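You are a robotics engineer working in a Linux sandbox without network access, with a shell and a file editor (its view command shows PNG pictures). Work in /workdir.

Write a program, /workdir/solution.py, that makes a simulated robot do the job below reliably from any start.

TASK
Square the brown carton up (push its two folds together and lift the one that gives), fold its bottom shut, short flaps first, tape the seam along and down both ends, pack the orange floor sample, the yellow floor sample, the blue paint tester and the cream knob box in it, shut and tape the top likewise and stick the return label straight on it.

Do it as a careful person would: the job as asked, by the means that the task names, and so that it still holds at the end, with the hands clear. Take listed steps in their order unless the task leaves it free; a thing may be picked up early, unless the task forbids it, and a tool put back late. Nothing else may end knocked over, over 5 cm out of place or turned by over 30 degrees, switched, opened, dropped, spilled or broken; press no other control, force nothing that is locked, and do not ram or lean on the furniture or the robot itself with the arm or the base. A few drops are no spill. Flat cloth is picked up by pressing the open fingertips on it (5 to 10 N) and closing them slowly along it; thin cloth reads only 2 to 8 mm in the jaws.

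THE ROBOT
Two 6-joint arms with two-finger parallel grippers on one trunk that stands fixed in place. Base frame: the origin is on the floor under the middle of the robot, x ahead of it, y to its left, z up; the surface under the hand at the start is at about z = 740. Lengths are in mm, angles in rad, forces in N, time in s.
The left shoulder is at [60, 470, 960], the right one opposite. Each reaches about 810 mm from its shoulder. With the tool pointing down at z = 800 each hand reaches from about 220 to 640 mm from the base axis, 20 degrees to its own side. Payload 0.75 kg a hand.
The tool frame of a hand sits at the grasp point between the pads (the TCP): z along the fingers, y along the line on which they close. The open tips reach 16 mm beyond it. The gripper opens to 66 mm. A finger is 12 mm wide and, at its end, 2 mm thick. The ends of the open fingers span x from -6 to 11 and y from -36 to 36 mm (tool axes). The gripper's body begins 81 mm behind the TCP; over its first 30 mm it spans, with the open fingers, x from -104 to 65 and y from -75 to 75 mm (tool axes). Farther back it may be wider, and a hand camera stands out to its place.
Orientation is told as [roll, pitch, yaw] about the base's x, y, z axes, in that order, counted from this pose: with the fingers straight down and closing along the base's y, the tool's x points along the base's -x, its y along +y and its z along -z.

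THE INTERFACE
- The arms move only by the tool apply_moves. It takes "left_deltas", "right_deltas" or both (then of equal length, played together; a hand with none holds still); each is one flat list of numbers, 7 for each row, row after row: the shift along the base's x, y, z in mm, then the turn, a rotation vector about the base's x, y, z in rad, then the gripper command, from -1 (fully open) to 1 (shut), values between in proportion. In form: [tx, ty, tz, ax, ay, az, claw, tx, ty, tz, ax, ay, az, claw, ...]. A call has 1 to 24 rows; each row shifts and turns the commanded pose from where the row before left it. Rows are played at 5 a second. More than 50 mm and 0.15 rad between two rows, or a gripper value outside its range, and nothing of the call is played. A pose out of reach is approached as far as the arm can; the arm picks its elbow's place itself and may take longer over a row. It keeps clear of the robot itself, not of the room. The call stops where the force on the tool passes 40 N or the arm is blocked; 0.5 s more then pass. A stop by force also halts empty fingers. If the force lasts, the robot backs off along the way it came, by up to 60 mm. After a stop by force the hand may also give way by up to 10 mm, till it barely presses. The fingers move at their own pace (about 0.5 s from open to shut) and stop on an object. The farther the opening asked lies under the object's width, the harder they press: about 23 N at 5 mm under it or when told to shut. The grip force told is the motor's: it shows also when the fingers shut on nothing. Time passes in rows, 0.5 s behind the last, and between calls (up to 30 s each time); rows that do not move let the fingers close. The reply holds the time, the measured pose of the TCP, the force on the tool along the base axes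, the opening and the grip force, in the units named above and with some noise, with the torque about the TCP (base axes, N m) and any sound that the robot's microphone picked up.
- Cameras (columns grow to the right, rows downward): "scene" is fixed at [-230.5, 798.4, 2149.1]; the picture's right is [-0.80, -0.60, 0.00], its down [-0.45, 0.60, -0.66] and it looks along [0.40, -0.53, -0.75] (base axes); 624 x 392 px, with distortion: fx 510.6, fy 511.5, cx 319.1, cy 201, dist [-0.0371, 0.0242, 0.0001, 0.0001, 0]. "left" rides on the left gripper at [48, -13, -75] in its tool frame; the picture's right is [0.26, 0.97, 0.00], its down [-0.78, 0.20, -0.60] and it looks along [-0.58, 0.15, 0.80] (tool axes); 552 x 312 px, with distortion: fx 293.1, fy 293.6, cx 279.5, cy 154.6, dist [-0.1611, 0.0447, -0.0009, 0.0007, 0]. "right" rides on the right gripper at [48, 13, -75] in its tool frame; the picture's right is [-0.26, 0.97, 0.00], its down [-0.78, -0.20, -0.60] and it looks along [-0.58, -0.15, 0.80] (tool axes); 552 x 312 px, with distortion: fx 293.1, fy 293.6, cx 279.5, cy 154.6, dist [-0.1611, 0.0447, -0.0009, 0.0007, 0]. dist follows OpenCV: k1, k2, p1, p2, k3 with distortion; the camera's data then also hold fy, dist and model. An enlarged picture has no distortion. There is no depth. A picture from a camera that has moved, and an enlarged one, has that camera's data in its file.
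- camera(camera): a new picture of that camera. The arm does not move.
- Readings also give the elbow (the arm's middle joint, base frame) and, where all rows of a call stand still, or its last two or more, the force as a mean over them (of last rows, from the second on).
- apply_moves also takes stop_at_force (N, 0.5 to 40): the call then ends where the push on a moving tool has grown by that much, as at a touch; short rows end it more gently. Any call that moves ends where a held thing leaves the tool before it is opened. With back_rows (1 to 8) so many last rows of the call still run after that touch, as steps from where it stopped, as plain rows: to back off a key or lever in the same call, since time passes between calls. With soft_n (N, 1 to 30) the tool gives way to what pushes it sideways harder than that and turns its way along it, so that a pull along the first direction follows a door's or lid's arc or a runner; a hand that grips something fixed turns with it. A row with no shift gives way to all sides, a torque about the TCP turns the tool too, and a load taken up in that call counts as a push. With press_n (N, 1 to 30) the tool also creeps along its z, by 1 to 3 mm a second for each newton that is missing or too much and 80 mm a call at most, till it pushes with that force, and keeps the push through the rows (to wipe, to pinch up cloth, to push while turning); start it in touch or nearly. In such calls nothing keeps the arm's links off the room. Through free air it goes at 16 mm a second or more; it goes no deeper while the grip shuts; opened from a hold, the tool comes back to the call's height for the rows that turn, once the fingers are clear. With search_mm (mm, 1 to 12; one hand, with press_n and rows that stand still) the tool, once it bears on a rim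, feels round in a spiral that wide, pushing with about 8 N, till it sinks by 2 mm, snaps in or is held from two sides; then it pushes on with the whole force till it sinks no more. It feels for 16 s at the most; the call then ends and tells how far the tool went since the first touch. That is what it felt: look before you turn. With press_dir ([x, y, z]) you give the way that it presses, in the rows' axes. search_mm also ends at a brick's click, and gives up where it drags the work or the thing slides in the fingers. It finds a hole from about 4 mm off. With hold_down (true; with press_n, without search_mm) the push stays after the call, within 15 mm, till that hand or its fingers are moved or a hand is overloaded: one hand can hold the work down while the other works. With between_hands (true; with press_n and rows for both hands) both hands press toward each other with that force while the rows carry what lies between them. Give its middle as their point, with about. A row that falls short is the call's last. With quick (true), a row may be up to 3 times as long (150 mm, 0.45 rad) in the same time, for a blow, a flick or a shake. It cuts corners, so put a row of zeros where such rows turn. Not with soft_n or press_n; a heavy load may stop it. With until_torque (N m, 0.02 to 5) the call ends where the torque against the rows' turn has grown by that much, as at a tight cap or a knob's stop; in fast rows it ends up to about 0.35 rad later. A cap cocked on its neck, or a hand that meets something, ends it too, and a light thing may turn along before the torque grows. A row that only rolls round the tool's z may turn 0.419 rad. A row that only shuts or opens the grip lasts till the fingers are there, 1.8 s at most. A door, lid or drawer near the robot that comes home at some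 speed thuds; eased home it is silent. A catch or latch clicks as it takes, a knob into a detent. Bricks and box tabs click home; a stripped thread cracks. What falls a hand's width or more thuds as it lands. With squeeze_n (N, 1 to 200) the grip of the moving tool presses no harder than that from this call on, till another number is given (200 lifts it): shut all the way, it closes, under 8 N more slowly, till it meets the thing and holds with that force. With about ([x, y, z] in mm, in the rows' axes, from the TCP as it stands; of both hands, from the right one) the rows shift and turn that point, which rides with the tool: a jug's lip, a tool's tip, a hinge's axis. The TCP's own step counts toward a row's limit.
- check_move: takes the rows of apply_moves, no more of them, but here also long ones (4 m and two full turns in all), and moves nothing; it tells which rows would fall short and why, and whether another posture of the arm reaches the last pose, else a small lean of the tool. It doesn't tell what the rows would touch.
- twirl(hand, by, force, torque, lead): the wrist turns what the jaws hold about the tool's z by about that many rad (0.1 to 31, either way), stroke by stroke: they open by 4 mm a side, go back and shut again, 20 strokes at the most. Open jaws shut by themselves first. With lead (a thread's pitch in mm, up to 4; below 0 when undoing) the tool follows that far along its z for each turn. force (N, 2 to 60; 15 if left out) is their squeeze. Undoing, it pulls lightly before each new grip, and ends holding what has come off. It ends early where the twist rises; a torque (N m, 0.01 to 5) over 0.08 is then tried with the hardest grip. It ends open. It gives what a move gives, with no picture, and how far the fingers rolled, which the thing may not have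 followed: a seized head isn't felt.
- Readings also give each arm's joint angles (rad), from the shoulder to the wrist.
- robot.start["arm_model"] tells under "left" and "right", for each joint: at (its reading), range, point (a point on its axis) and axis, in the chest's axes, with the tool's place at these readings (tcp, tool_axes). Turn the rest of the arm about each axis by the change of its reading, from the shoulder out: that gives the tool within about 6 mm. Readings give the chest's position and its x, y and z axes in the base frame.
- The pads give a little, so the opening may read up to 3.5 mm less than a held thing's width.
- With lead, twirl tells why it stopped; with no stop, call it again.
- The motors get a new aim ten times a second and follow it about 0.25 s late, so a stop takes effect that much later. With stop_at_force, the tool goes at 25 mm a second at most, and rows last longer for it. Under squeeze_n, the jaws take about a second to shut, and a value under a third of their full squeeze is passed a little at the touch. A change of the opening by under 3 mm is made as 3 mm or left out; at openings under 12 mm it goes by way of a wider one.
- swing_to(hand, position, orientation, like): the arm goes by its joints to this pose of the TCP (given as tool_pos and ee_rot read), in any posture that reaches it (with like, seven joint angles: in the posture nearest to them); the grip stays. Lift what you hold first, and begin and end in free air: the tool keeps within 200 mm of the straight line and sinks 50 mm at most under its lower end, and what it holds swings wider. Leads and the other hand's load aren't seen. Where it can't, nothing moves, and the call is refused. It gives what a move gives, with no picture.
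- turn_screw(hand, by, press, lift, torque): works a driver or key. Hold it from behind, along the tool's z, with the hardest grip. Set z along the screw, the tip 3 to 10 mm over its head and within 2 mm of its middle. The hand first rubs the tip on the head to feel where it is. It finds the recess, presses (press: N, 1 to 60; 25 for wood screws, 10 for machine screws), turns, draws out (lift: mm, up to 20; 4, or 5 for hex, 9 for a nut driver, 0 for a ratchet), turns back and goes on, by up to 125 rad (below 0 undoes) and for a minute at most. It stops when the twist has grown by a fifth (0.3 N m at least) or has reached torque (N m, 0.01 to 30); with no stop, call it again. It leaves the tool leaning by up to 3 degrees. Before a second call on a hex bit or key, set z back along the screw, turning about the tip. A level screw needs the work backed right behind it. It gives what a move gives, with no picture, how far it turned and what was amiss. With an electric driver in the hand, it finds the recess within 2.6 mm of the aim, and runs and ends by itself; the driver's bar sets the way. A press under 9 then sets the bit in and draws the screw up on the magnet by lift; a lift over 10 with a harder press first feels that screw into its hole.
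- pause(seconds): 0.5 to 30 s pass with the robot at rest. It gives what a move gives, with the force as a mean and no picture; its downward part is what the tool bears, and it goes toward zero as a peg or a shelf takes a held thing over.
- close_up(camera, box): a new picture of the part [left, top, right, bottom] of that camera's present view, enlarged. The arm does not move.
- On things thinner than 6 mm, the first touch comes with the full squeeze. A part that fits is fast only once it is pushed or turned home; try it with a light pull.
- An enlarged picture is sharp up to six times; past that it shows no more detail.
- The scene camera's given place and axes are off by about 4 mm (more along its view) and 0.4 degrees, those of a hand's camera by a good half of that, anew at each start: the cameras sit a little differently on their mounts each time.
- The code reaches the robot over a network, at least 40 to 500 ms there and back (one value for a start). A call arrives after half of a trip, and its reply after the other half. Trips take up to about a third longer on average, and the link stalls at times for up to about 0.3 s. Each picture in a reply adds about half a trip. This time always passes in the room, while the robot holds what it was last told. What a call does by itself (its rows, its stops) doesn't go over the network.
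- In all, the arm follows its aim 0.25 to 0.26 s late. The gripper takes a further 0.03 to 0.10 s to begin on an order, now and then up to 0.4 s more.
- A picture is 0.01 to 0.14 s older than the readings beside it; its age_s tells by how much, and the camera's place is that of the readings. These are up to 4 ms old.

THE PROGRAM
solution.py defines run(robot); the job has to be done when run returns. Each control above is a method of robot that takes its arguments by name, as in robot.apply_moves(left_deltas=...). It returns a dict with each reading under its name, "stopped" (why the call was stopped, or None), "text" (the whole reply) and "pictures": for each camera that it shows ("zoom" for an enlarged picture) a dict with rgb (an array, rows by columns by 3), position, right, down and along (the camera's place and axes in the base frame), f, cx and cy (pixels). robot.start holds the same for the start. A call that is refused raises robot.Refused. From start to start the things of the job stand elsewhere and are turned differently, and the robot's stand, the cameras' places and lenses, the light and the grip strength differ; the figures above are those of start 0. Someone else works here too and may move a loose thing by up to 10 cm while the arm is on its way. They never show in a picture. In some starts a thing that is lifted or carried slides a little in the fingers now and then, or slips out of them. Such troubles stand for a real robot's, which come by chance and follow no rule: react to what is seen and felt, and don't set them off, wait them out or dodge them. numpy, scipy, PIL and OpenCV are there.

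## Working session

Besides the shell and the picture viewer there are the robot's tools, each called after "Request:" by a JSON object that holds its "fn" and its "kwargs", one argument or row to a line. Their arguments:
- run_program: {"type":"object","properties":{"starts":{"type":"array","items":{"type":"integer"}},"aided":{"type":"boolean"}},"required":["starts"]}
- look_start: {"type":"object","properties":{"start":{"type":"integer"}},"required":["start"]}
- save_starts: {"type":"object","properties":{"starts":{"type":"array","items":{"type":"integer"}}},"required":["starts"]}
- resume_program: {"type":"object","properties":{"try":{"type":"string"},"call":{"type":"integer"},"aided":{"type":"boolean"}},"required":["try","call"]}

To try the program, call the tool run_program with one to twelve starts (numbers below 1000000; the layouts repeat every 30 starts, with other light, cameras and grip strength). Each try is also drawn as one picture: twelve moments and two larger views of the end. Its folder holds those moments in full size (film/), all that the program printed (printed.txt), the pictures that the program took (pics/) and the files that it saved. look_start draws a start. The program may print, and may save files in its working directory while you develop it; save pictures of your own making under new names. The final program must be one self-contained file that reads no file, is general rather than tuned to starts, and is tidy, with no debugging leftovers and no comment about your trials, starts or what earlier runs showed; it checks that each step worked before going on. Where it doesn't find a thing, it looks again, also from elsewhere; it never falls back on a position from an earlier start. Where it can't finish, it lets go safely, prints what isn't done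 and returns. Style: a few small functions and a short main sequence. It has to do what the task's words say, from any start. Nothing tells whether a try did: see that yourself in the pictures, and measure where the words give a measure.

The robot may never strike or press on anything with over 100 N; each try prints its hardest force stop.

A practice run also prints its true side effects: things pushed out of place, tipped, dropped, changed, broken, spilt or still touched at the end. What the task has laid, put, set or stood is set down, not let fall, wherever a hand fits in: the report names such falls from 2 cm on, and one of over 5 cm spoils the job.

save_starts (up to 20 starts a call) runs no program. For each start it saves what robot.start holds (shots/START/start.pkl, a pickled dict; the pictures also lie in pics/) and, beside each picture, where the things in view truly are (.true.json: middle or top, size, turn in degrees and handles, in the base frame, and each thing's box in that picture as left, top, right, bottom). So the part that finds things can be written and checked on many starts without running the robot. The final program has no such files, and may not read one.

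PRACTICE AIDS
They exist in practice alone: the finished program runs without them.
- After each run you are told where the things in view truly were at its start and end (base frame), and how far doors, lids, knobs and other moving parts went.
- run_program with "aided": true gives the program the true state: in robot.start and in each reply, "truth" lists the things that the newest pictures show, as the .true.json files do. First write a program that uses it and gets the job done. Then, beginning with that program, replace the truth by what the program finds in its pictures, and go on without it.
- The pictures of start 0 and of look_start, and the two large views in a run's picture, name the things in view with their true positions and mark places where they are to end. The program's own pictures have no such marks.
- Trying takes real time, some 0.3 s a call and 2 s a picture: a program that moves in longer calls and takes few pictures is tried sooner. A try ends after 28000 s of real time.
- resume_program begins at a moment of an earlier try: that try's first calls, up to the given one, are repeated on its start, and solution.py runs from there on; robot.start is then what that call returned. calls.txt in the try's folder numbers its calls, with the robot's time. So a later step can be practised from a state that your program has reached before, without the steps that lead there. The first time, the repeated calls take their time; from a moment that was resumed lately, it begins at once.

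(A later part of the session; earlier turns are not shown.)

```bash
cd /workdir; ls; cat solution.py; wc -l core.py steps.py dev.py geo.py lib.py; cat core.py
```

```text
__pycache__
core.py
dev.py
fake.py
geo.py
lib.py
pics
runs
shots
solution.py
start0
steps.py
tmp
import sys
sys.path.insert(0,'/workdir')
from steps import *
def run(robot):
    a=Dev(robot); L,R=HANDS
    B0=standing(a); a.move({h:[shift(0,SG[h]*70,70)@a.goal[h]] for h in HANDS}); B1=shift(408,-104,840.5)@turn('z',39)
    crease_long(a,B0,B1,{'left':0,'right':0}); B=standing(a); shut_long(a,B,B1)
    if a.T['brown carton front top flap']['now']<88 or a.T['brown carton back top flap']['now']<88: return
    H=a.mem['H']=take_gun(a,shift(444,-318,769)@turn('z',6),B); B=a.mem['B']=standing(a); print(B)
    run=tape(a,B,H); run((150,-48,45,0,0)); run((190,20,30,0,0)); run((200,60,15,0,0))
    a.go(L,shift(z=25)@a.goal[L],push=[0,0,0],step=8); a.go(L,shift(-20,120,40)@a.goal[L]); a.show('released')
    a.go(R,gun_at(B,150,130,0)@H,gun_at(B,-220,130,0)@H); put_gun(a,shift(452,-318,769)@turn('z',5))
    a.travel({R:[look(a,R,apply(B,[0,-113,-20]),rot(B)@lean(80,30),260)]}); a.cam(R); a.zoom('scene',apply(B,[0,0,0]),70)
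  216 core.py
  172 steps.py
   61 dev.py
   41 geo.py
  208 lib.py
  698 total
import numpy as np
from scipy.spatial.transform import Rotation

HANDS = ("left", "right")
TABLE = 740.0
OPEN = 66.0


# ---------------------------------------------------------------- poses (4 x 4, mm and degrees)

def shift(x=0.0, y=0.0, z=0.0):
    pose = np.eye(4)
    pose[:3, 3] = x, y, z
    return pose


def turn(axis, degrees):
    i, j = {"x": (1, 2), "y": (2, 0), "z": (0, 1)}[axis]
    c, s = np.cos(np.radians(degrees)), np.sin(np.radians(degrees))
    pose = np.eye(4)
    pose[i, i], pose[i, j], pose[j, i], pose[j, j] = c, -s, s, c
    return pose


def pose_of(position, rotation):
    pose = shift(*position)
    pose[:3, :3] = rotation
    return pose


def inverse(pose):
    return pose_of(-pose[:3, :3].T @ pose[:3, 3], pose[:3, :3].T)


def apply(pose, points):
    return np.asarray(points, float) @ pose[:3, :3].T + pose[:3, 3]


def step_between(a, b):
    """Shift and rotation vector, in the base's axes, that lead from pose a to pose b."""
    return np.r_[b[:3, 3] - a[:3, 3], Rotation.from_matrix(b[:3, :3] @ a[:3, :3].T).as_rotvec()]


def stepped(pose, step):
    return pose_of(pose[:3, 3] + step[:3], Rotation.from_rotvec(step[3:]).as_matrix() @ pose[:3, :3])


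def lean(azimuth, tilt, roll=0.0):
    """Fingers tilted from straight down toward an azimuth; with no roll they are side by side."""
    return turn("z", azimuth) @ turn("y", 180 - tilt) @ turn("z", roll)


def tip_at(point, attitude, side=0.0):
    """Tool pose that puts the fingertips' middle, or the spot `side` mm along their line, on a point."""
    return shift(*point) @ attitude @ shift(-2, -side, -16)


# ---------------------------------------------------------------- kinematics

SHOULDER = {"left": np.array([60, 470, 960.0]), "right": np.array([60, -470, 960.0])}
UPPER_ARM, FOREARM, WRIST, CRANK = 305.85, 300.0, 199.8, 11.22
JOINT_LOW = np.array([-168, -98, 8, -168, -99, -167])
JOINT_HIGH = np.array([168, 64, 172, 168, 120, 167])
FRICTION_LAG = np.array([0.17, 0.55, 0.4, 0.2, 0.22, 0.2])
STIFFNESS = np.array([78, 250, 240, 30, 85, 20]) * 1000


def links(hand, q):
    """Poses of the elbow, the wrist and the tool at these joint angles."""
    upper = shift(*SHOULDER[hand]) @ turn("z", q[0]) @ turn("y", q[1] + CRANK)
    elbow = upper @ shift(z=UPPER_ARM) @ turn("y", q[2] - CRANK)
    wrist = elbow @ shift(z=FOREARM) @ turn("z", q[3]) @ turn("y", q[4]) @ turn("z", q[5])
    return elbow, wrist, wrist @ shift(z=WRIST)


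def postures(hand, pose):
    """Both wrist postures that give a tool pose; a stretched arm where it is out of reach."""
    w = apply(pose, [0, 0, -WRIST]) - SHOULDER[hand]
    d = min(np.linalg.norm(w), UPPER_ARM + FOREARM - 1e-6)
    bend = 180 - np.degrees(np.arccos((UPPER_ARM**2 + FOREARM**2 - d * d) / (2 * UPPER_ARM * FOREARM)))
    rise = np.arccos((UPPER_ARM**2 + d * d - FOREARM**2) / (2 * UPPER_ARM * d))
    q0, q1 = np.degrees([np.arctan2(w[1], w[0]), np.arctan2(np.hypot(w[0], w[1]), w[2]) - rise])
    m = (turn("z", q0) @ turn("y", q1 + bend)).T @ pose
    q3, q4, q5 = np.degrees([np.arctan2(m[1, 2], m[0, 2]), np.arccos(np.clip(m[2, 2], -1, 1)),
                             np.arctan2(m[2, 1], -m[2, 0])])
    arm = [q0, q1 - CRANK, bend + CRANK]
    return np.array([arm + [q3, q4, q5], arm + [q3 % 360 - 180, -q4, q5 % 360 - 180]])


def nearest_posture(hand, pose, near):
    return min(postures(hand, pose), key=lambda q: np.abs((q - near + 180) % 360 - 180).sum())


def deflection(hand, q, force, point):
    """Degrees by which the joints' aims must lead for a point of the tool to exert a force."""
    spots = np.array([apply(links(hand, q + np.degrees(1e-4) * way)[2], point) for way in np.eye(7, 6)])
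    return np.degrees((spots[:6] - spots[6]) @ force / 1e-4 / STIFFNESS)


def joint_room(q):
    """Degrees to the nearest joint limit; a nearly straight elbow counts as one."""
    return min((q - JOINT_LOW).min(), (JOINT_HIGH - q).min(), q[2] - CRANK - 12)


def path_room(hand, q, poses):
    """The least joint room along a path that is begun in the posture q."""
    room = np.inf
    for pose in poses:
        q = q + (nearest_posture(hand, pose, q) - q + 180) % 360 - 180
        room = min(room, joint_room(q))
    return room


# ---------------------------------------------------------------- moving the arms

class Trouble(Exception):
    """A step did not work."""


class Arms:
    """Plays paths on the soft arms, leading each joint by its friction lag."""

    def __init__(self, robot):
        self.robot, self.reading = robot, robot.start
        self.goal = {h: self.pose(h) for h in HANDS}
        self.command = dict(self.goal)
        self.lead = {h: np.zeros(6) for h in HANDS}
        self.opening = {h: OPEN for h in HANDS}
        self.force = {h: np.zeros(3) for h in HANDS}
        self.contact = {h: np.array([2, 0, 16.0]) for h in HANDS}
        self.load = {h: (0.0, np.zeros(3)) for h in HANDS}

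    def pose(self, hand):
        rotation = Rotation.from_euler("xyz", self.reading[hand + "_ee_rot"]).as_matrix()
        return pose_of(self.reading[hand + "_tool_pos"], rotation) @ turn("y", 180)

    def joints(self, hand):
        q = np.degrees(self.reading[hand + "_joint angles"])[[0, 1, 3, 4, 5, 6]]
        return q * [-1, 1, 1, -1, 1, -1] if hand == "left" else q

    def width(self, hand):
        return self.reading[hand + "_gripper_width"]

    def tip(self, hand, side=0.0):
        return apply(self.pose(hand), [2, side, 16])

    def _rows(self, hand, poses, forces):
        q = nearest_posture(hand, self.goal[hand], self.joints(hand))
        rows = []
        for pose, force in zip(poses, forces):
            q_next = nearest_posture(hand, pose, q)
            self.lead[hand] = np.clip(self.lead[hand] + 4 * (q_next - q), -FRICTION_LAG, FRICTION_LAG)
            q = q_next
            weight, middle = self.load[hand]
            extra = deflection(hand, q, force, self.contact[hand]) + deflection(hand, q, [0, 0, weight], middle)
            command = links(hand, q + self.lead[hand] + extra)[2]
            rows += [*step_between(self.command[hand], command), 1 - 2 * self.opening[hand] / OPEN]
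            self.command[hand], self.goal[hand], self.force[hand] = command, pose, force
        return [float(v) for v in rows]

    def move(self, paths, step=30.0, free=True, wait=0, push=None, **options):
        """Takes each hand through its poses; `free` says that they end touching nothing firm, and
        `push` gives for a hand the force that it exerts at each pose, or at all of them."""
        forces = {h: np.broadcast_to((push or {}).get(h, self.force[h]), (len(paths[h]), 3)) for h in paths}
        poses, pushes = {h: [self.goal[h]] for h in paths}, {h: [self.force[h]] for h in paths}
        for i, targets in enumerate(zip(*paths.values())):
            steps = {h: step_between(poses[h][-1], t) for h, t in zip(paths, targets)}
            n = 1 + int(max(max(np.linalg.norm(s[:3]) / step, np.linalg.norm(s[3:]) / 0.11,
                                np.linalg.norm(forces[h][i] - pushes[h][-1]) / 2.5) for h, s in steps.items()))
            for h in paths:
                poses[h] += [stepped(poses[h][-1], steps[h] * (k + 1) / n) for k in range(n)]
                pushes[h] += list(np.linspace(pushes[h][-1], forces[h][i], n + 1)[1:])
        for h in paths:
            poses[h], pushes[h] = (rows[h][1:] + rows[h][-1:] * wait for rows in (poses, pushes))
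        for k in range(0, len(poses[h]), 24):
            deltas = {h + "_deltas": self._rows(h, poses[h][k:k + 24], pushes[h][k:k + 24]) for h in paths}
            self.reading = self.robot.apply_moves(**deltas, **options)
            if self.reading["stopped"] or "out of reach" in self.reading["text"]:
                for h in paths:
                    self.goal[h] = self.command[h] = self.pose(h)
                    self.lead[h], self.force[h] = np.zeros(6), np.zeros(3)
                return False
        if free:
            for h in paths:
                self.command[h] = stepped(self.command[h], step_between(self.goal[h], self.pose(h)))
        return True

    def go(self, hand, *poses, push=None, **options):
        return self.move({hand: list(poses)}, push=None if push is None else {hand: push}, **options)

    def settle(self, hand, pose, step=30.0, within=1.5):
        """Goes to a pose in free air and corrects until the reading agrees."""
        for _ in range(3):
            self.go(hand, pose, step=step)
            if np.linalg.norm(self.pose(hand)[:3, 3] - pose[:3, 3]) < within:
                break
            self.goal[hand] = self.pose(hand)

    def grip(self, hand, opening, **options):
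        self.opening[hand] = opening
        self.go(hand, self.goal[hand], wait=3, free=False, **options)

    def joint_path(self, hand, end):
        """Poses on the way to a posture by the joints, never lower than the straight line."""
        start = nearest_posture(hand, self.goal[hand], self.joints(hand))
        heights = self.goal[hand][2, 3], links(hand, end)[2][2, 3]
        path = []
        for share in np.linspace(0, 1, 13)[1:]:
            way = links(hand, start + share * (end - start))[2]
            way[2, 3] = max(way[2, 3], np.interp(share, (0, 1), heights))
            path.append(way)
        return path

    def travel(self, targets, **options):
        """Goes by the joints to the first of a hand's poses."""
        return self.move({h: self.joint_path(h, postures(h, poses[0])[0]) for h, poses in targets.items()}, **options)
```

```bash
cd /workdir; cat steps.py; cat dev.py
```

```text
from dev import *
SG={'left':1,'right':-1}
def rot(T): return pose_of([0,0,0],T[:3,:3])
def sc(p): return np.sin(np.radians(p)),np.cos(np.radians(p))
def both(f): return {h:f(h) for h in HANDS}
def standing(a):
    a.cam('scene'); c=a.T['brown carton']; up=c['centre'][2]<830; return shift(*c['centre'][:2],840.5 if up else 918)@turn('z',c['yaw']+90)@shift(-81.5 if up else 81.5)
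def stand_up(a,C0,end):
    d=step_between(C0,end); yaw0=np.degrees(np.arctan2(C0[1,0],C0[0,0])); yaw1=np.degrees(np.arctan2(end[1,0],end[0,0]))
    def Cs(s): return shift(*(C0[:3,3]+s*d[:3]))@shift(z=48*np.sin(np.pi*s)**0.6)@turn('z',yaw0+s*(yaw1-yaw0))@turn('y',90*s)
    def H(h,s,d=0): return Cs(s)@shift(-47,SG[h]*111.5)@turn('z',-SG[h]*(3+s*(12 if h=='left' else 6)))@shift(-54-d,0,22*(1-s*0)+d*0.2*(1-s))@lean(0,76)
    a.opening={'left':44,'right':44}
    S=np.linspace(0,1,13)
    a.travel({h:[shift(z=170)@H(h,0,70)]+[H(h,s) for s in S] for h in HANDS})
    a.move({h:[shift(z=30)@H(h,0,70),H(h,0,55),H(h,0)] for h in HANDS}); a.move({h:[H(h,0)] for h in HANDS})
    a.opening={'left':0,'right':0}; a.move({h:[H(h,0)] for h in HANDS},wait=3,free=False); a.show('pinch',*HANDS)
    a.move({h:[H(h,s) for s in S[1:]] for h in HANDS},step=12,free=False)
    a.move({h:[shift(z=-6)@H(h,1)] for h in HANDS},step=2,free=False); a.show('down',*HANDS)
    a.opening={'left':44,'right':44}; a.move({h:[a.goal[h]] for h in HANDS},wait=3,free=False)
    a.move({h:[H(h,1,55)@turn('y',-20)] for h in HANDS},step=20); a.show('free',*HANDS)
def fold_short(a,B,top=160,holds=(2,)):
    def N(h,p): s,c=sc(p); return np.array([0,SG[h]*c,s])
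    def P(h,p,r=None,off=0):
        s,c=sc(p); n=N(h,p); r=r or np.interp(p,(60,150),(48,36))
        return B@touch(np.array([0,SG[h]*(110-r*s),r*c])+n*(3+off),n,lean(-90*SG[h],np.interp(p,(0,90,130),(42,28,21)),-90*SG[h]),1)@shift(y=SG[h]*34)
    A=list(range(0,top-4,10))+[top]; a.opening={'left':66,'right':66}
    for h in HANDS: a.contact[h]=np.array([2,-SG[h]*34,16.])
    a.travel({h:[P(h,0,115,50)]+[P(h,p) for p in A] for h in HANDS})
    a.move({h:[P(h,0,48,30),P(h,0,48,12)] for h in HANDS}); a.show('near',*HANDS)
    for part in (A[:5],A[5:10],A[10:]):
        a.move({h:[P(h,p) for p in part] for h in HANDS},push={h:[-B[:3,:3]@N(h,p)*np.interp(p,(0,50,100,160),(2,3.5,4.5,7)) for p in part] for h in HANDS},step=6,free=False); a.show(part[-1],*HANDS)
    down={h:a.force[h] for h in HANDS}
    for i,t in enumerate(holds):
        if i: a.move({h:[P(h,p) for p in (80,100,120,top)] for h in HANDS},push=down,step=6,free=False)
        while t>0: a.reading=a.robot.pause(seconds=min(t,30)); t-=30
        a.cam('scene'); a.show('held',*HANDS)
        a.move({h:[P(h,p) for p in (140,120,100,80,55) if p<top] for h in HANDS},push={h:[0,0,0] for h in HANDS},step=10); a.show('free %d'%holds[i],*HANDS)
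    a.move({h:[P(h,55,45,80)] for h in HANDS})
    for h in HANDS: a.contact[h]=np.array([2,0,16.])
SIDE={'left':-1,'right':1}
def flap(B,side,p): return B@shift(side*80,0,3.5)@turn('y',-side*p)
def corner(B,h,p,d=0): return flap(B,SIDE[h],p)@shift(SIDE[h]*1.5,SG[h]*84,60)@lean(-90*SG[h],55,90-90*SG[h])@shift(z=-d)
def crease_long(a,B0,B1,start):
    L,R=HANDS; a.opening={h:50 for h in HANDS}; A=np.linspace(0,1,10); end={L:66,R:40}
    path={h:[corner(shift(z=6*np.sin(np.pi*s)**.5)@stepped(B0,s*step_between(B0,B1)),h,start[h]+s*(end[h]-start[h])) for s in A] for h in HANDS}
    a.travel({h:[path[h][0]@shift(z=-80)]+path[h] for h in HANDS})
    a.move({h:path[h][:1] for h in HANDS},step=15); a.move({h:path[h][:1] for h in HANDS}); a.show('near',*HANDS)
    a.opening={h:0 for h in HANDS}; a.move({h:[a.goal[h]] for h in HANDS},wait=3,free=False); a.show('pinch',*HANDS)
    a.move({h:path[h][1:] for h in HANDS},step=8,free=False,wait=10); a.show('near in',*HANDS)
    a.move({L:[corner(B1,L,p) for p in (52,42,34)],R:[corner(B1,R,p) for p in (46,60,75)]},step=8,free=False); a.show('far in',*HANDS)
    a.grip(L,24); a.go(L,corner(B1,L,34,60)); a.show('L off',L,R)
def shut_long(a,B,B1):
    L,R=HANDS
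    def PL(p,off=0): return tip_at(apply(flap(B,-1,p),[-3-off,45,np.interp(p,(40,90),(52,47))]),rot(B)@lean(-90,45),-33)@shift(-np.interp(p,(20,90),(0,6)))
    a.opening[L]=66; a.contact[L]=np.array([2,-33,16.])
    a.go(L,shift(z=60)@a.goal[L],shift(z=70)@PL(10,6),PL(10,6)); a.show('L near',L,R)
    part=(20,30,40,50,58); a.go(L,*[PL(p) for p in part],push=[B[:3,:3]@[np.interp(p,(20,50),(0,1.5)),0,-np.interp(p,(20,60),(0,2))] for p in part],step=6,free=False); a.show(part[-1],L,R)
    a.contact[L]=np.array([2,0,16.]); a.opening[R]=28
    a.go(R,corner(B1,R,65),wait=3,free=False); a.show('R open',L,R); a.go(R,shift(*B[:3,:3]@[0,-65,15])@corner(B1,R,65),step=12); a.show('R off',L,R)
    a.go(L,PL(70),PL(80),PL(90),push=[[0,0,-6],[0,0,-9],[0,0,-14]],step=5,free=False); a.show('held',L,R)
G0=pose_of([0,0,0],np.array([[0,0,-1],[0,-1,0],[-1,0,0.]]).T)
ROLLER=np.array([141,-50,0.])
def gun_at(B,y,z,b,x=0): return B@shift(x,y,z)@turn('x',-b)@G0@shift(*-ROLLER)
def gun_in_hand(a,tag=''):
    """tool pose in the gun frame from truth"""
    for c in('scene','left','right'):
        a.T.pop('red tape gun',0); a.cam(c)
        if 'red tape gun' in a.T: break
    else: print(tag,'gun unseen'); return
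    g=a.T['red tape gun']; I=inverse(a.pose('right')); c,h=apply(I,[g['centre'],g['handles'][0]]); d=c-h
    droop=np.degrees(np.arctan2(d[2],d[0])); Rg=inverse(lean(0,droop,180)); G=shift(*c)@Rg
    print(tag,'gun droop %.0f'%droop,'tcp in gun',inverse(G)[:3,3],'dy %.0f'%d[1],'roller',apply(a.pose('right')@G,ROLLER))
    return inverse(G)
def take_gun(a,G,B):
    R='right'; a.opening[R]=55
    P=next(p for k in(0,3,-3,6,-6,9,-9,12,-12,15,-15) for p in [G@shift(-60,-17,6)@lean(k,0,180)] if abs(postures(R,p)[0][5])<165)
    a.go(R,shift(0,-60,60)@a.goal[R]); a.travel({R:[shift(z=220)@P,P]}); a.settle(R,shift(z=60)@P); a.settle(R,P,step=10); a.grip(R,0); a.show('gun',R)
    a.load[R]=(3,np.array([60,-15,35.]))
    a.go(R,shift(z=100)@P,step=12); a.go(R,shift(z=370)@P,step=25); H=gun_in_hand(a,'up')
    a.travel({R:[gun_at(B,-220,20,0)@H]},step=20)
    return gun_in_hand(a,'hang')
RC,CY,CZ=16.,109.,2.5
Q=RC*np.pi/2
def track(s):
    """roller centre (y,z) and outward normal at arc length s from the seam's middle"""
    k=np.sign(s) or 1; t=np.clip((abs(s)-CY)/RC,0,np.pi/2); n=np.array([k*np.sin(t),np.cos(t)])
    return np.array([k*min(abs(s),CY),CZ-max(abs(s)-CY-Q,0)])+RC*n,n
def along(yz):
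    S=np.arange(-220,220,0.5); d=[np.linalg.norm(track(s)[0]-yz) for s in S]; s=S[np.argmin(d)]; p,n=track(s); return s,(yz-p)@n
def heard(a): return ' '.join(l for l in a.reading['text'].split('\n') if 'heard' in l)
def roll(a,B,H,S,beta,press,st):
    R='right'
    for s in S:
        p,n=track(s); t=np.array([n[1],-n[0]]); F=st['pull']*t-press(s)*n
        a.go(R,gun_at(B,*p,beta(s),st['x'])@H,push=B[:3,:3]@[0,*F],step=5,free=False)
        m=apply(inverse(B)@a.pose(R)@inverse(H),ROLLER); sm,off=along(m[1:])
        st['pull']=np.clip(st['pull']+0.2*(s-sm),-2,12); st['x']=np.clip(st['x']-0.4*m[0],-20,20)
        print('s %.0f at %.0f off %.0f x %.0f pull %.1f'%(s,sm,off,m[0],st['pull']),'F',(B[:3,:3].T@a.reading['right_force']).round(),'w',a.width(R),a.st().replace('lbf:93','').replace('rbf:93',''),heard(a))
def true_roller(a,B,H):
    for c in('right','scene','left'):
        a.T.pop('red tape gun',0); a.cam(c)
        if 'red tape gun' in a.T: break
    g=a.T['red tape gun']; c=np.array(g['centre']); d=c-g['handles'][0]; d/=np.linalg.norm(d); z=(a.pose('right')@inverse(H))[:3,2]; z=z-d*(z@d); z/=np.linalg.norm(z)
    G=pose_of(c,np.column_stack([d,np.cross(z,d),z]))@turn('z',-10.45); G=inverse(B)@G
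    return 'true %s beta %.0f'%(apply(G,ROLLER),np.degrees(np.arctan2(-G[1,0],-G[2,0])))
def tell(a,B,H,tag):
    print(tag,'read',apply(inverse(B)@a.pose('right')@inverse(H),ROLLER),'F',(B[:3,:3].T@a.reading['right_force']).round(),'w',a.width('right'),heard(a),true_roller(a,B,H),a.st().replace('lbf:93','').replace('rbf:93',''))
def runner(a,B,H):
    R='right'; a.contact[R]=apply(inverse(H),ROLLER)
    def run(*rows,**k):
        a.go(R,*[gun_at(B,y,z,b)@H for y,z,b,_,_ in rows],push=[B[:3,:3]@[0,fy,fz] for *_,fy,fz in rows],step=6,free=False,**k); tell(a,B,H,rows[-1][:3])
    return run
def tape(a,B,H):
    L,R=HANDS; run=runner(a,B,H)
    a.settle(R,gun_at(B,-155,-46,-45)@H)
    run((-125,-46,-45,0,0),(-125,-46,-45,8,0),wait=3)
    run((-125,0,-45,7,0)); run((-125,14,-45,3,1),(-121,28,-35,0,2),(-100,32,-10,0,1),(-100,18.5,-5,0,-7))
    run((15,18.5,0,1,-7))
    hold=B@tip_at([55,65,6.5],lean(-150,42))
    a.go(L,shift(z=25)@a.goal[L],push=[0,0,0],step=8); a.opening[L]=0; a.go(L,B@tip_at([75,115,50],lean(-150,42)))
    run((85,18.5,10,1,-7)); a.go(L,shift(z=25)@hold); a.go(L,hold,push=[0,0,-12],step=5,free=False); a.show('hold',L)
    run((115,18.5,20,2,-5)); run((135,18,35,2,-1),(145,10,45,1,0),(140,-5,45,0,0)); run((125,-5,48,-7,0)); run((125,-48,55,-7,-1))
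    return run
def put_gun(a,G):
    R='right'; H=a.mem['H']; droop=np.degrees(np.arctan2(H[0,2],-H[2,2]))
    P=next(p for k in(0,3,-3,6,-6,9,-9,12,-12,15,-15) for p in [G@shift(*H[:3,3])@lean(k,0,180)] if abs(postures(R,p)[0][5])<165)
    a.travel({R:[shift(z=370)@P]},step=20); r=153-H[0,3]; d=-P[:3,0]*-1
    a.go(R,*[shift(*(d*r*(1-np.cos(t))))@shift(z=r*np.sin(t))@P for t in np.radians([droop+8,droop])],step=20)
    a.load[R]=(0,np.zeros(3))
    a.go(R,*[shift(*(d*r*(1-np.cos(t))))@shift(z=r*np.sin(t))@P for t in np.radians([25,15,8,0])],step=10,free=False); a.show('gun down',R)
    a.grip(R,50); a.go(R,shift(z=120)@P); a.cam('right'); print(a.T['red tape gun'])
def look(a,h,target,att,dist=230):
    p,Rc=lib.CAM[h]; d=lib.unit(Rc@[0,-0.25,1]); T=att.copy(); T[:3,3]=np.array(target)-att[:3,:3]@(p+dist*d); return T
def lay_down(a,B,end):
    """B: standing frame; end: centre frame when lying"""
    C0=B@shift(z=-47); d=end[:3,3]-C0[:3,3]; yaw0=np.degrees(np.arctan2(C0[1,0],C0[0,0])); yaw1=np.degrees(np.arctan2(end[1,0],end[0,0]))
    def Cs(s):
        t=np.pi/2*s; p=C0[:3,3]+s*d; p[2]=740+83*np.sin(t)+131*np.cos(t)+(0 if s in(0,1) else 8)
        return shift(*p)@turn('z',yaw0+s*(yaw1-yaw0))@turn('y',90*s)
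    def H(h,s,off=0,back=0): return Cs(s)@shift(-60,SG[h]*(113+off),-12)@turn('y',np.interp(s,(0,0.35),(-50,-25))-90*s)@shift(z=back)@tip_at([0,0,0],lean(-90*SG[h],42,-90*SG[h]),SG[h]*33)
    S=np.linspace(0,1,10); a.opening={h:66 for h in HANDS}
    a.travel({h:[H(h,0,20,90)] for h in HANDS}); a.move({h:[H(h,0,14,30),H(h,0,14)] for h in HANDS}); a.show('near',*HANDS)
    def F(h,s): return Cs(s)[:3,:3]@[0,-SG[h]*7,0]
    for h in HANDS: a.contact[h]=np.array([2,SG[h]*33,16.])
    a.move({h:[H(h,0)] for h in HANDS},step=4,free=False); a.move({h:[H(h,0)] for h in HANDS},push={h:F(h,0) for h in HANDS},free=False,wait=2)
    for part in (S[:1],S[1:4],S[4:7],S[7:]):
        a.move({h:[H(h,s) for s in part] for h in HANDS},push={h:[F(h,s) for s in part] for h in HANDS},step=10,free=False); a.show(part[-1],*HANDS); a.cam('scene')
    a.move({h:[shift(z=-5)@H(h,1)] for h in HANDS},step=3,free=False)
    a.move({h:[H(h,1,5),H(h,1,20),shift(z=90)@H(h,1,20)] for h in HANDS},push={h:[0,0,0] for h in HANDS},step=15); a.show('free',*HANDS)
    for h in HANDS: a.contact[h]=np.array([2,0,16.])
def lying(a,flipped):
    a.cam('scene'); c=a.T['brown carton']; return shift(*c['centre'][:2],823)@turn('z',(c['yaw']+180)%180-90)
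SIZE={'orange floor sample':(100,50,20),'yellow floor sample':(120,48,20),'blue paint tester':(54,54,41),'cream knob box':(70,45,38)}
def pick(a,h,name,squeeze=10):
    t=a.T[name]; l,w,hh=SIZE[name]; I=shift(*t['centre'][:2],740)@turn('z',t['yaw'])
    C=[tip_at(apply(I,[0,0,max(hh-16,4)]),lean(az,al)) for al in(12,20,28) for az in (range(-90,91,30) if l==w else (t['yaw'],t['yaw']+180))]
    P=max(C,key=lambda P:min(joint_room(postures(h,P)[0]),12)); a.opening[h]=66
    a.travel({h:[shift(z=210)@P]}); a.settle(h,shift(z=45)@P); a.settle(h,P,step=10); a.grip(h,0,squeeze_n=squeeze); a.show('got '+name,h)
    held=inverse(a.pose(h))@I; a.go(h,shift(z=240)@P); a.reading=a.robot.pause(seconds=1); a.show('up',h)
    return held
def stow(a,h,B,name,held,tilts,floor=0):
    l,w,hh=SIZE[name]; corners=apply(held,[[x*l/2,y*w/2,0] for x in(-1,1) for y in(-1,1)]); mid=apply(held,[0,0,0]); s=np.sign(tilts[0])
    def at(x,tilt,z=None,clear=0):
        A=turn('y',-tilt)@lean(-90,12); rail=apply(A,[-5,0,-93])
        return B@shift(x-rail[0],-apply(A,mid)[1],83.5+z-rail[2] if z is not None else -94+floor+clear-apply(A,corners)[:,2].min())@A
    way=[at(x*s,20*s,z) for z,x in((170,-35),(85,-35),(55,10),(32,10),(5,-7),(-22,-7))]; end=[at(0,t,clear=6) for t in tilts]
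    way=[p for p in way if p[2,3]>end[0][2,3]+5]
    a.travel({h:way[:1]}); a.settle(h,way[0]); a.go(h,*way[1:4],step=12,free=False); a.show('entering',h); a.go(h,*way[4:],*end,step=8,free=False); a.show('in',h)
    a.cam('scene'); print(a.T[name]['centre'])
    a.grip(h,w+8); a.go(h,shift(z=30)@end[-1],step=8,free=False); a.go(h,at(0,tilts[-1]*0.7,60),at(0,0,150),step=15); a.show('out',h); a.cam(h)
    for n in SIZE:
        if n in a.T and abs(a.T[n]['centre'][1]-B[1,3])<110: print('  ',n,apply(inverse(B),a.T[n]['centre']),a.T[n]['yaw'],a.T[n]['tilt'])
"""development helpers round core.py"""
import pickle,os,glob,sys
from core import *
import core, lib, geo
np.set_printoptions(precision=1,suppress=True,linewidth=200)
def pr(T): return (T[:3,3],T[:3,:3])
class Dev(Arms):
    walls=False
    def __init__(s,robot):
        super().__init__(robot); s.log=[]; s.logf='/workdir/tmp/devlog/%s.pkl'%os.path.basename(os.getcwd()); s.T={}; s.mem={}
        if s.reading['time_s']>0.5:
            here=np.r_[s.reading['left_tool_pos'],s.reading['right_tool_pos']]; best=None
            for f in glob.glob('/workdir/tmp/devlog/*.pkl'):
                for t,p,st in pickle.load(open(f,'rb')):
                    d=np.abs(p-here).max()+abs(t-s.reading['time_s'])
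                    if best is None or d<=best[0]: best=(d,st)
            if best and best[0]<3: s.restore(pickle.loads(best[1]))
            else: print('NO RESUME MATCH',best and best[0])
    def restore(s,st):
        s.goal,s.command,s.lead,s.opening,s.mem=st[:5]
        if len(st)>5: s.force,s.contact,s.load=st[5:8]
    def save(s):
        s.log.append((s.reading['time_s'],np.r_[s.reading['left_tool_pos'],s.reading['right_tool_pos']],pickle.dumps((s.goal,s.command,s.lead,s.opening,s.mem,s.force,s.contact,s.load))))
        pickle.dump(s.log,open(s.logf,'wb'))
    def move(s,paths,**k):
        ok=super().move(paths,**k)
        if not ok and 'as much as was asked' not in str(s.reading['stopped']): print('!! t%.0f'%s.reading['time_s'],s.reading['stopped'],[l[:170] for l in s.reading['text'].split('\n') if 'out of reach' in l])
        s.T.update({t['name']:t for t in s.reading.get('truth',[])}); s.save(); return ok
    def cam(s,c):
        r=s.robot.camera(camera=c); s.T.update({t['name']:t for t in r.get('truth',[])}); return r['pictures'][c]
    def zoom(s,c,P,w):
        pic=s.cam(c); u,v=lib.project(pic,P)[0]; H,W=pic['rgb'].shape[:2]; hh=w*H/W; u=np.clip(u,w,W-w); v=np.clip(v,hh,H-hh)
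        return s.robot.close_up(camera=c,box=[int(x) for x in(u-w,v-hh,u+w,v+hh)])['pictures']['zoom']
    def show(s,tag,*hands):
        print(tag,'t%.0f'%s.reading['time_s'],*['| %s tip %s err %s F %s w %.0f'%(h[0],s.tip(h),s.pose(h)[:3,3]-s.goal[h][:3,3],np.array(s.reading[h+'_force']).round(),s.width(h)) for h in hands],'|',s.st())
    def st(s):
        T={t['name']:t for t in s.reading.get('truth',[])}; c=T.get('brown carton',{})
        w=' '.join('%s%s'%(n[13].upper(),[int(x) for x in t['centre']]) for n,t in T.items() if n.endswith('wall') and n[13] in 'lr') if s.walls else ''
        return '%s %s %s %s '%(c.get('centre'),c.get('yaw'),c.get('tilt'),w)+' '.join('%s:%.0f'%(''.join(w[0] for w in n[13:].split()),t['now']) for n,t in sorted(T.items()) if 'now' in t and abs(t['now'])>0.9 and 'back wall' not in n)
    def flat(s):
        c=s.T['brown carton']; return shift(*c['centre'][:2],TABLE)@turn('z',c['yaw']+90)
def chk(L=None,R=None,wl=66,wr=66,**k): geo.check(L=L if L is None else pr(L)+(wl,),R=R if R is None else pr(R)+(wr,),**k)
def cb(F,th=2,bot=(0,0,0,0),top=(0,0,0,0)):
    T=F@shift(z=3)@turn('z',-90); return geo.carton_boxes(T[:3,3],T[:3,:3],th,bot,top)
def gunb(x,y,yaw):
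    c=np.array([x,y,769.]); R=turn('z',yaw)[:3,:3]; return {'handle':geo.box([-153,-28,-20],[-35,-6,29],c,R),'roll':geo.box([-30,-45,-29],[70,59,29],c,R)}

def Cb(C,th=90,bot=(0,0,0,0),top=(0,0,0,0)):
    """C: centre frame, X=v (to top flaps), Y=-u, Z=front->back"""
    T=C@shift(z=-80)@turn('z',-90); return geo.carton_boxes(T[:3,3],T[:3,:3],th,bot,top)
def truthC(T):
    """centre frame from truth of walls"""
    return {n[13:]:(t['centre'],t.get('now')) for n,t in T.items() if n.startswith('brown carton')}

def Sb(S,bot=(0,0,0,0),top=(0,0,0,0)):
    """S: frame at the middle of the upper short-flap hinges, x away, y left; standing on top flaps"""
    return Cb(S@shift(z=-47)@turn('y',90),90,bot,top)
def touch(point,normal,att,half=2):
    """tool pose whose nearest fingertip corner lies on the surface through point"""
    c=np.array([[x,y,0] for x in(-6,6) for y in(-half,half)])@att[:3,:3].T
    return tip_at(np.array(point)-np.array(normal)*(c@normal).min(),att)
```

Request:
{"fn": "resume_program", "kwargs": {
  "try": "068_start20",
  "call": 312,
  "aided": true
}}

```text
start 20: the program ran to its end; ended at 601 s after 17 calls; force stops 0; side effects: sample carton back is still touched; sample carton left top is still touched; sample carton front top is still touched; cream knob box was let fall 2 cm into its place; picture: runs/069_start20/film.png
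truly, at the start (base frame, mm): brown carton middle [428.0, 70.0, 742.0], turned -90.0 degrees; orange floor sample middle [304.0, 298.0, 750.0], turned 29.0 degrees; brown carton inside top [383.0, 70.0, 823.0], turned -90.0 degrees; yellow floor sample middle [416.0, 275.0, 750.0], turned -92.0 degrees; blue paint tester middle [637.0, 248.0, 760.0], turned 18.0 degrees; cream knob box middle [484.0, 366.0, 759.0], turned -83.0 degrees; return label middle [648.0, -200.0, 815.0], turned -90.0 degrees; brown carton back bottom flap middle [337.0, -90.0, 751.0], turned to 0.0 degrees (shut 90.0, open 0.0); brown carton front bottom flap middle [337.0, 70.0, 742.0], turned to 0.0 degrees (shut 90.0, open 0.0); brown carton back wall middle [428.0, -90.0, 751.0], turned to 178.0 degrees (shut 90.0, open 0.0); brown carton left bottom flap middle [341.0, 100.0, 748.0], turned to 0.0 degrees (shut 90.0, open 0.0); brown carton left wall middle [428.0, 100.0, 748.0], turned to 2.0 degrees (shut 90.0, open 0.0); brown carton left top flap middle [515.0, 100.0, 748.0], turned to 0.0 degrees (shut 90.0, open 0.0); brown carton back top flap middle [519.0, -90.0, 751.0], turned to 0.0 degrees (shut 90.0, open 0.0); brown carton front top flap middle [519.0, 70.0, 742.0], turned to 0.0 degrees (shut 90.0, open 0.0); red tape gun middle [452.0, -318.0, 769.0], turned 5.0 degrees
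truly, at the end (base frame, mm): brown carton middle [519.0, -91.0, 792.0], turned -80.0 degrees; orange floor sample middle [488.0, -82.0, 757.0], turned -81.0 degrees; yellow floor sample middle [439.0, -103.0, 757.0], turned -77.0 degrees; blue paint tester middle [628.0, 189.0, 760.0], turned 14.0 degrees; cream knob box middle [390.0, -114.0, 764.0], turned -77.0 degrees; return label middle [648.0, -200.0, 815.0], turned -90.0 degrees; brown carton left top flap middle [427.0, -32.0, 819.0], turned to 120.1 degrees (shut 90.0, open 0.0); brown carton back top flap middle [381.0, -121.0, 877.0], turned to 33.4 degrees (shut 90.0, open 0.0); brown carton back wall middle [359.0, -125.0, 792.0], turned to 92.0 degrees (shut 90.0, open 0.0); brown carton right top flap middle [451.0, -178.0, 837.0], turned to 92.7 degrees (shut 90.0, open 0.0); brown carton left wall middle [419.0, 2.0, 792.0], turned to 88.0 degrees (shut 90.0, open 0.0); brown carton front top flap middle [502.0, -94.0, 880.0], turned to 25.5 degrees (shut 90.0, open 0.0); brown carton left bottom flap middle [428.0, -37.0, 745.0], turned to 89.7 degrees (shut 90.0, open 0.0); brown carton right wall middle [459.0, -218.0, 792.0], turned to 88.0 degrees (shut 90.0, open 0.0); brown carton back bottom flap middle [399.0, -118.0, 742.0], turned to 90.0 degrees (shut 90.0, open 0.0); brown carton front bottom flap middle [479.0, -98.0, 742.0], turned to 90.0 degrees (shut 90.0, open 0.0)
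truly, parts that move: brown carton back bottom flap turns from 90 (shut) to 0 (open) degrees: 0 at the start, 0 to 90.2 on the way, 90 at the end; brown carton front bottom flap turns from 90 (shut) to 0 (open) degrees: 0 at the start, 0 to 90.3 on the way, 90 at the end; brown carton back wall turns from 90 (shut) to 0 (open) degrees: 178 at the start, 91.9 to 178 on the way, 92 at the end; brown carton left bottom flap turns from 90 (shut) to 0 (open) degrees: 0 at the start, 0 to 90 on the way, 89.7 at the end; brown carton left wall turns from 90 (shut) to 0 (open) degrees: 2 at the start, 2 to 88.1 on the way, 88 at the end; brown carton left top flap turns from 90 (shut) to 0 (open) degrees: 0 at the start, -0.6 to 163 on the way, 120.1 at the end; brown carton back top flap turns from 90 (shut) to 0 (open) degrees: 0 at the start, -1 to 64.1 on the way, 33.4 at the end; brown carton front top flap turns from 90 (shut) to 0 (open) degrees: 0 at the start, -0.1 to 50.6 on the way, 25.5 at the end
near t574 | l tip [300.8 121.2 892.7] err [ 0.8 -0.9 -0.5] F [-4.  2.  1.] w 50 | r tip [464.9 -18.9 897. ] err [1.8 0.8 0.5] F [-6. -3.  0.] w 50 | [463.0, 50.0, 792.0] -90.0 90  lbf:90 ltf:93 lw:88 rbf:90 rtf:93 rw:88
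pinch t576 | l tip [299.9 120.5 892.4] err [ 0.  -1.5 -0.8] F [-1.  1. -0.] w 2 | r tip [465.7 -18.3 898. ] err [2.6 1.4 1.5] F [-1. -1.  2.] w 2 | [465.0, 50.0, 792.0] -90.0 90  btf:2 lbf:90 ltf:93 lw:88 rbf:90 rtf:93 rw:88
near in t584 | l tip [329.  -72.7 861.5] err [-5.9 -2.3 -3.6] F [-4.  5.  4.] w 2 | r tip [ 487.8 -127.8  887.3] err [-0.8  0.5  1.9] F [-5. -1.  2.] w 2 | [471.0, -54.0, 792.0] -52.0 90  btf:64 ftf:37 lbf:90 ltf:93 lw:88 rbf:90 rtf:93 rw:88
!! t587 stopped in row 9 (right hand): the arm was blocked; the commanded pose is now the measured one []
far in t587 | l tip [324.  -81.9 879.2] err [0. 0. 0.] F [ 1. -2.  0.] w 3 | r tip [ 481.  -143.2  896.2] err [0. 0. 0.] F [-3. -5.  8.] w 5 | [476.0, -60.0, 809.0] -54.0 95  btf:51 ftf:43 lbf:90 ltf:93 lw:88 rbf:90 rtf:93 rw:88
L off t589 | l tip [306.3 -29.6 906.9] err [ 1.5  1.8 -7.1] F [ 2. -6. -4.] w 24 | r tip [ 483.2 -145.6  895.4] err [ 2.1 -2.4 -0.8] F [-2. -3.  3.] w 4 | [481.0, -60.0, 811.0] -55.0 96  btf:50 fbf:90 ftf:44 ltf:93 lw:88 rbf:90 rtf:93 rw:88
L near t593 | l tip [348.4 -98.  897.6] err [-1.5 -1.2  0.8] F [ 0. -1.  1.] w 66 | r tip [ 483.2 -145.4  895.5] err [ 2.1 -2.2 -0.7] F [-2. -4.  3.] w 4 | [482.0, -60.0, 811.0] -55.0 96  btf:50 ftf:44 lbf:90 ltf:93 lw:88 rbf:90 rtf:93 rw:88
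58 t595 | l tip [374.1 -81.4 880.4] err [-10.5  -6.    4.9] F [-4. -2.  8.] w 66 | r tip [ 485.1 -145.4  893.4] err [ 3.9 -2.2 -2.6] F [-0. -0.  1.] w 3 | [502.0, -68.0, 806.0] -65.0 93  btf:39 ftf:51 lbf:90 ltf:93 lw:88 rbf:90 rtf:93 rw:88
R open t597 | l tip [381.1 -75.4 874. ] err [-3.6 -0.2 -1.4] F [-2. -1.  5.] w 66 | r tip [ 482.9 -137.9  872.4] err [ 5.1 -0.5  4.8] F [ 1. -2.  6.] w 29 | [503.0, -74.0, 792.0] -70.0 90  btf:43 ftf:45 lbf:90 ltf:93 lw:88 rbf:90 rtf:93 rw:88
R off t599 | l tip [386.5 -71.8 872.9] err [ 1.8  3.4 -2.5] F [-1. -0.  3.] w 66 | r tip [ 515.4 -188.   883.4] err [0.6 2.6 0.9] F [-6. -1.  2.] w 28 | [513.0, -90.0, 792.0] -77.0 90  bbf:90 btf:40 ftf:25 lbf:90 ltf:93 lw:88 rtf:93 rw:88
held t601 | l tip [371.4 -70.3 826.3] err [-18.8   2.6 -24.4] F [-2. -2.  5.] w 66 | r tip [ 515.7 -188.2  883.3] err [0.9 2.4 0.8] F [-6. -1.  2.] w 28 | [519.0, -91.0, 792.0] -80.0 90  bbf:90 btf:33 ftf:26 lbf:90 ltf:120 lw:88 rtf:93 rw:88
```

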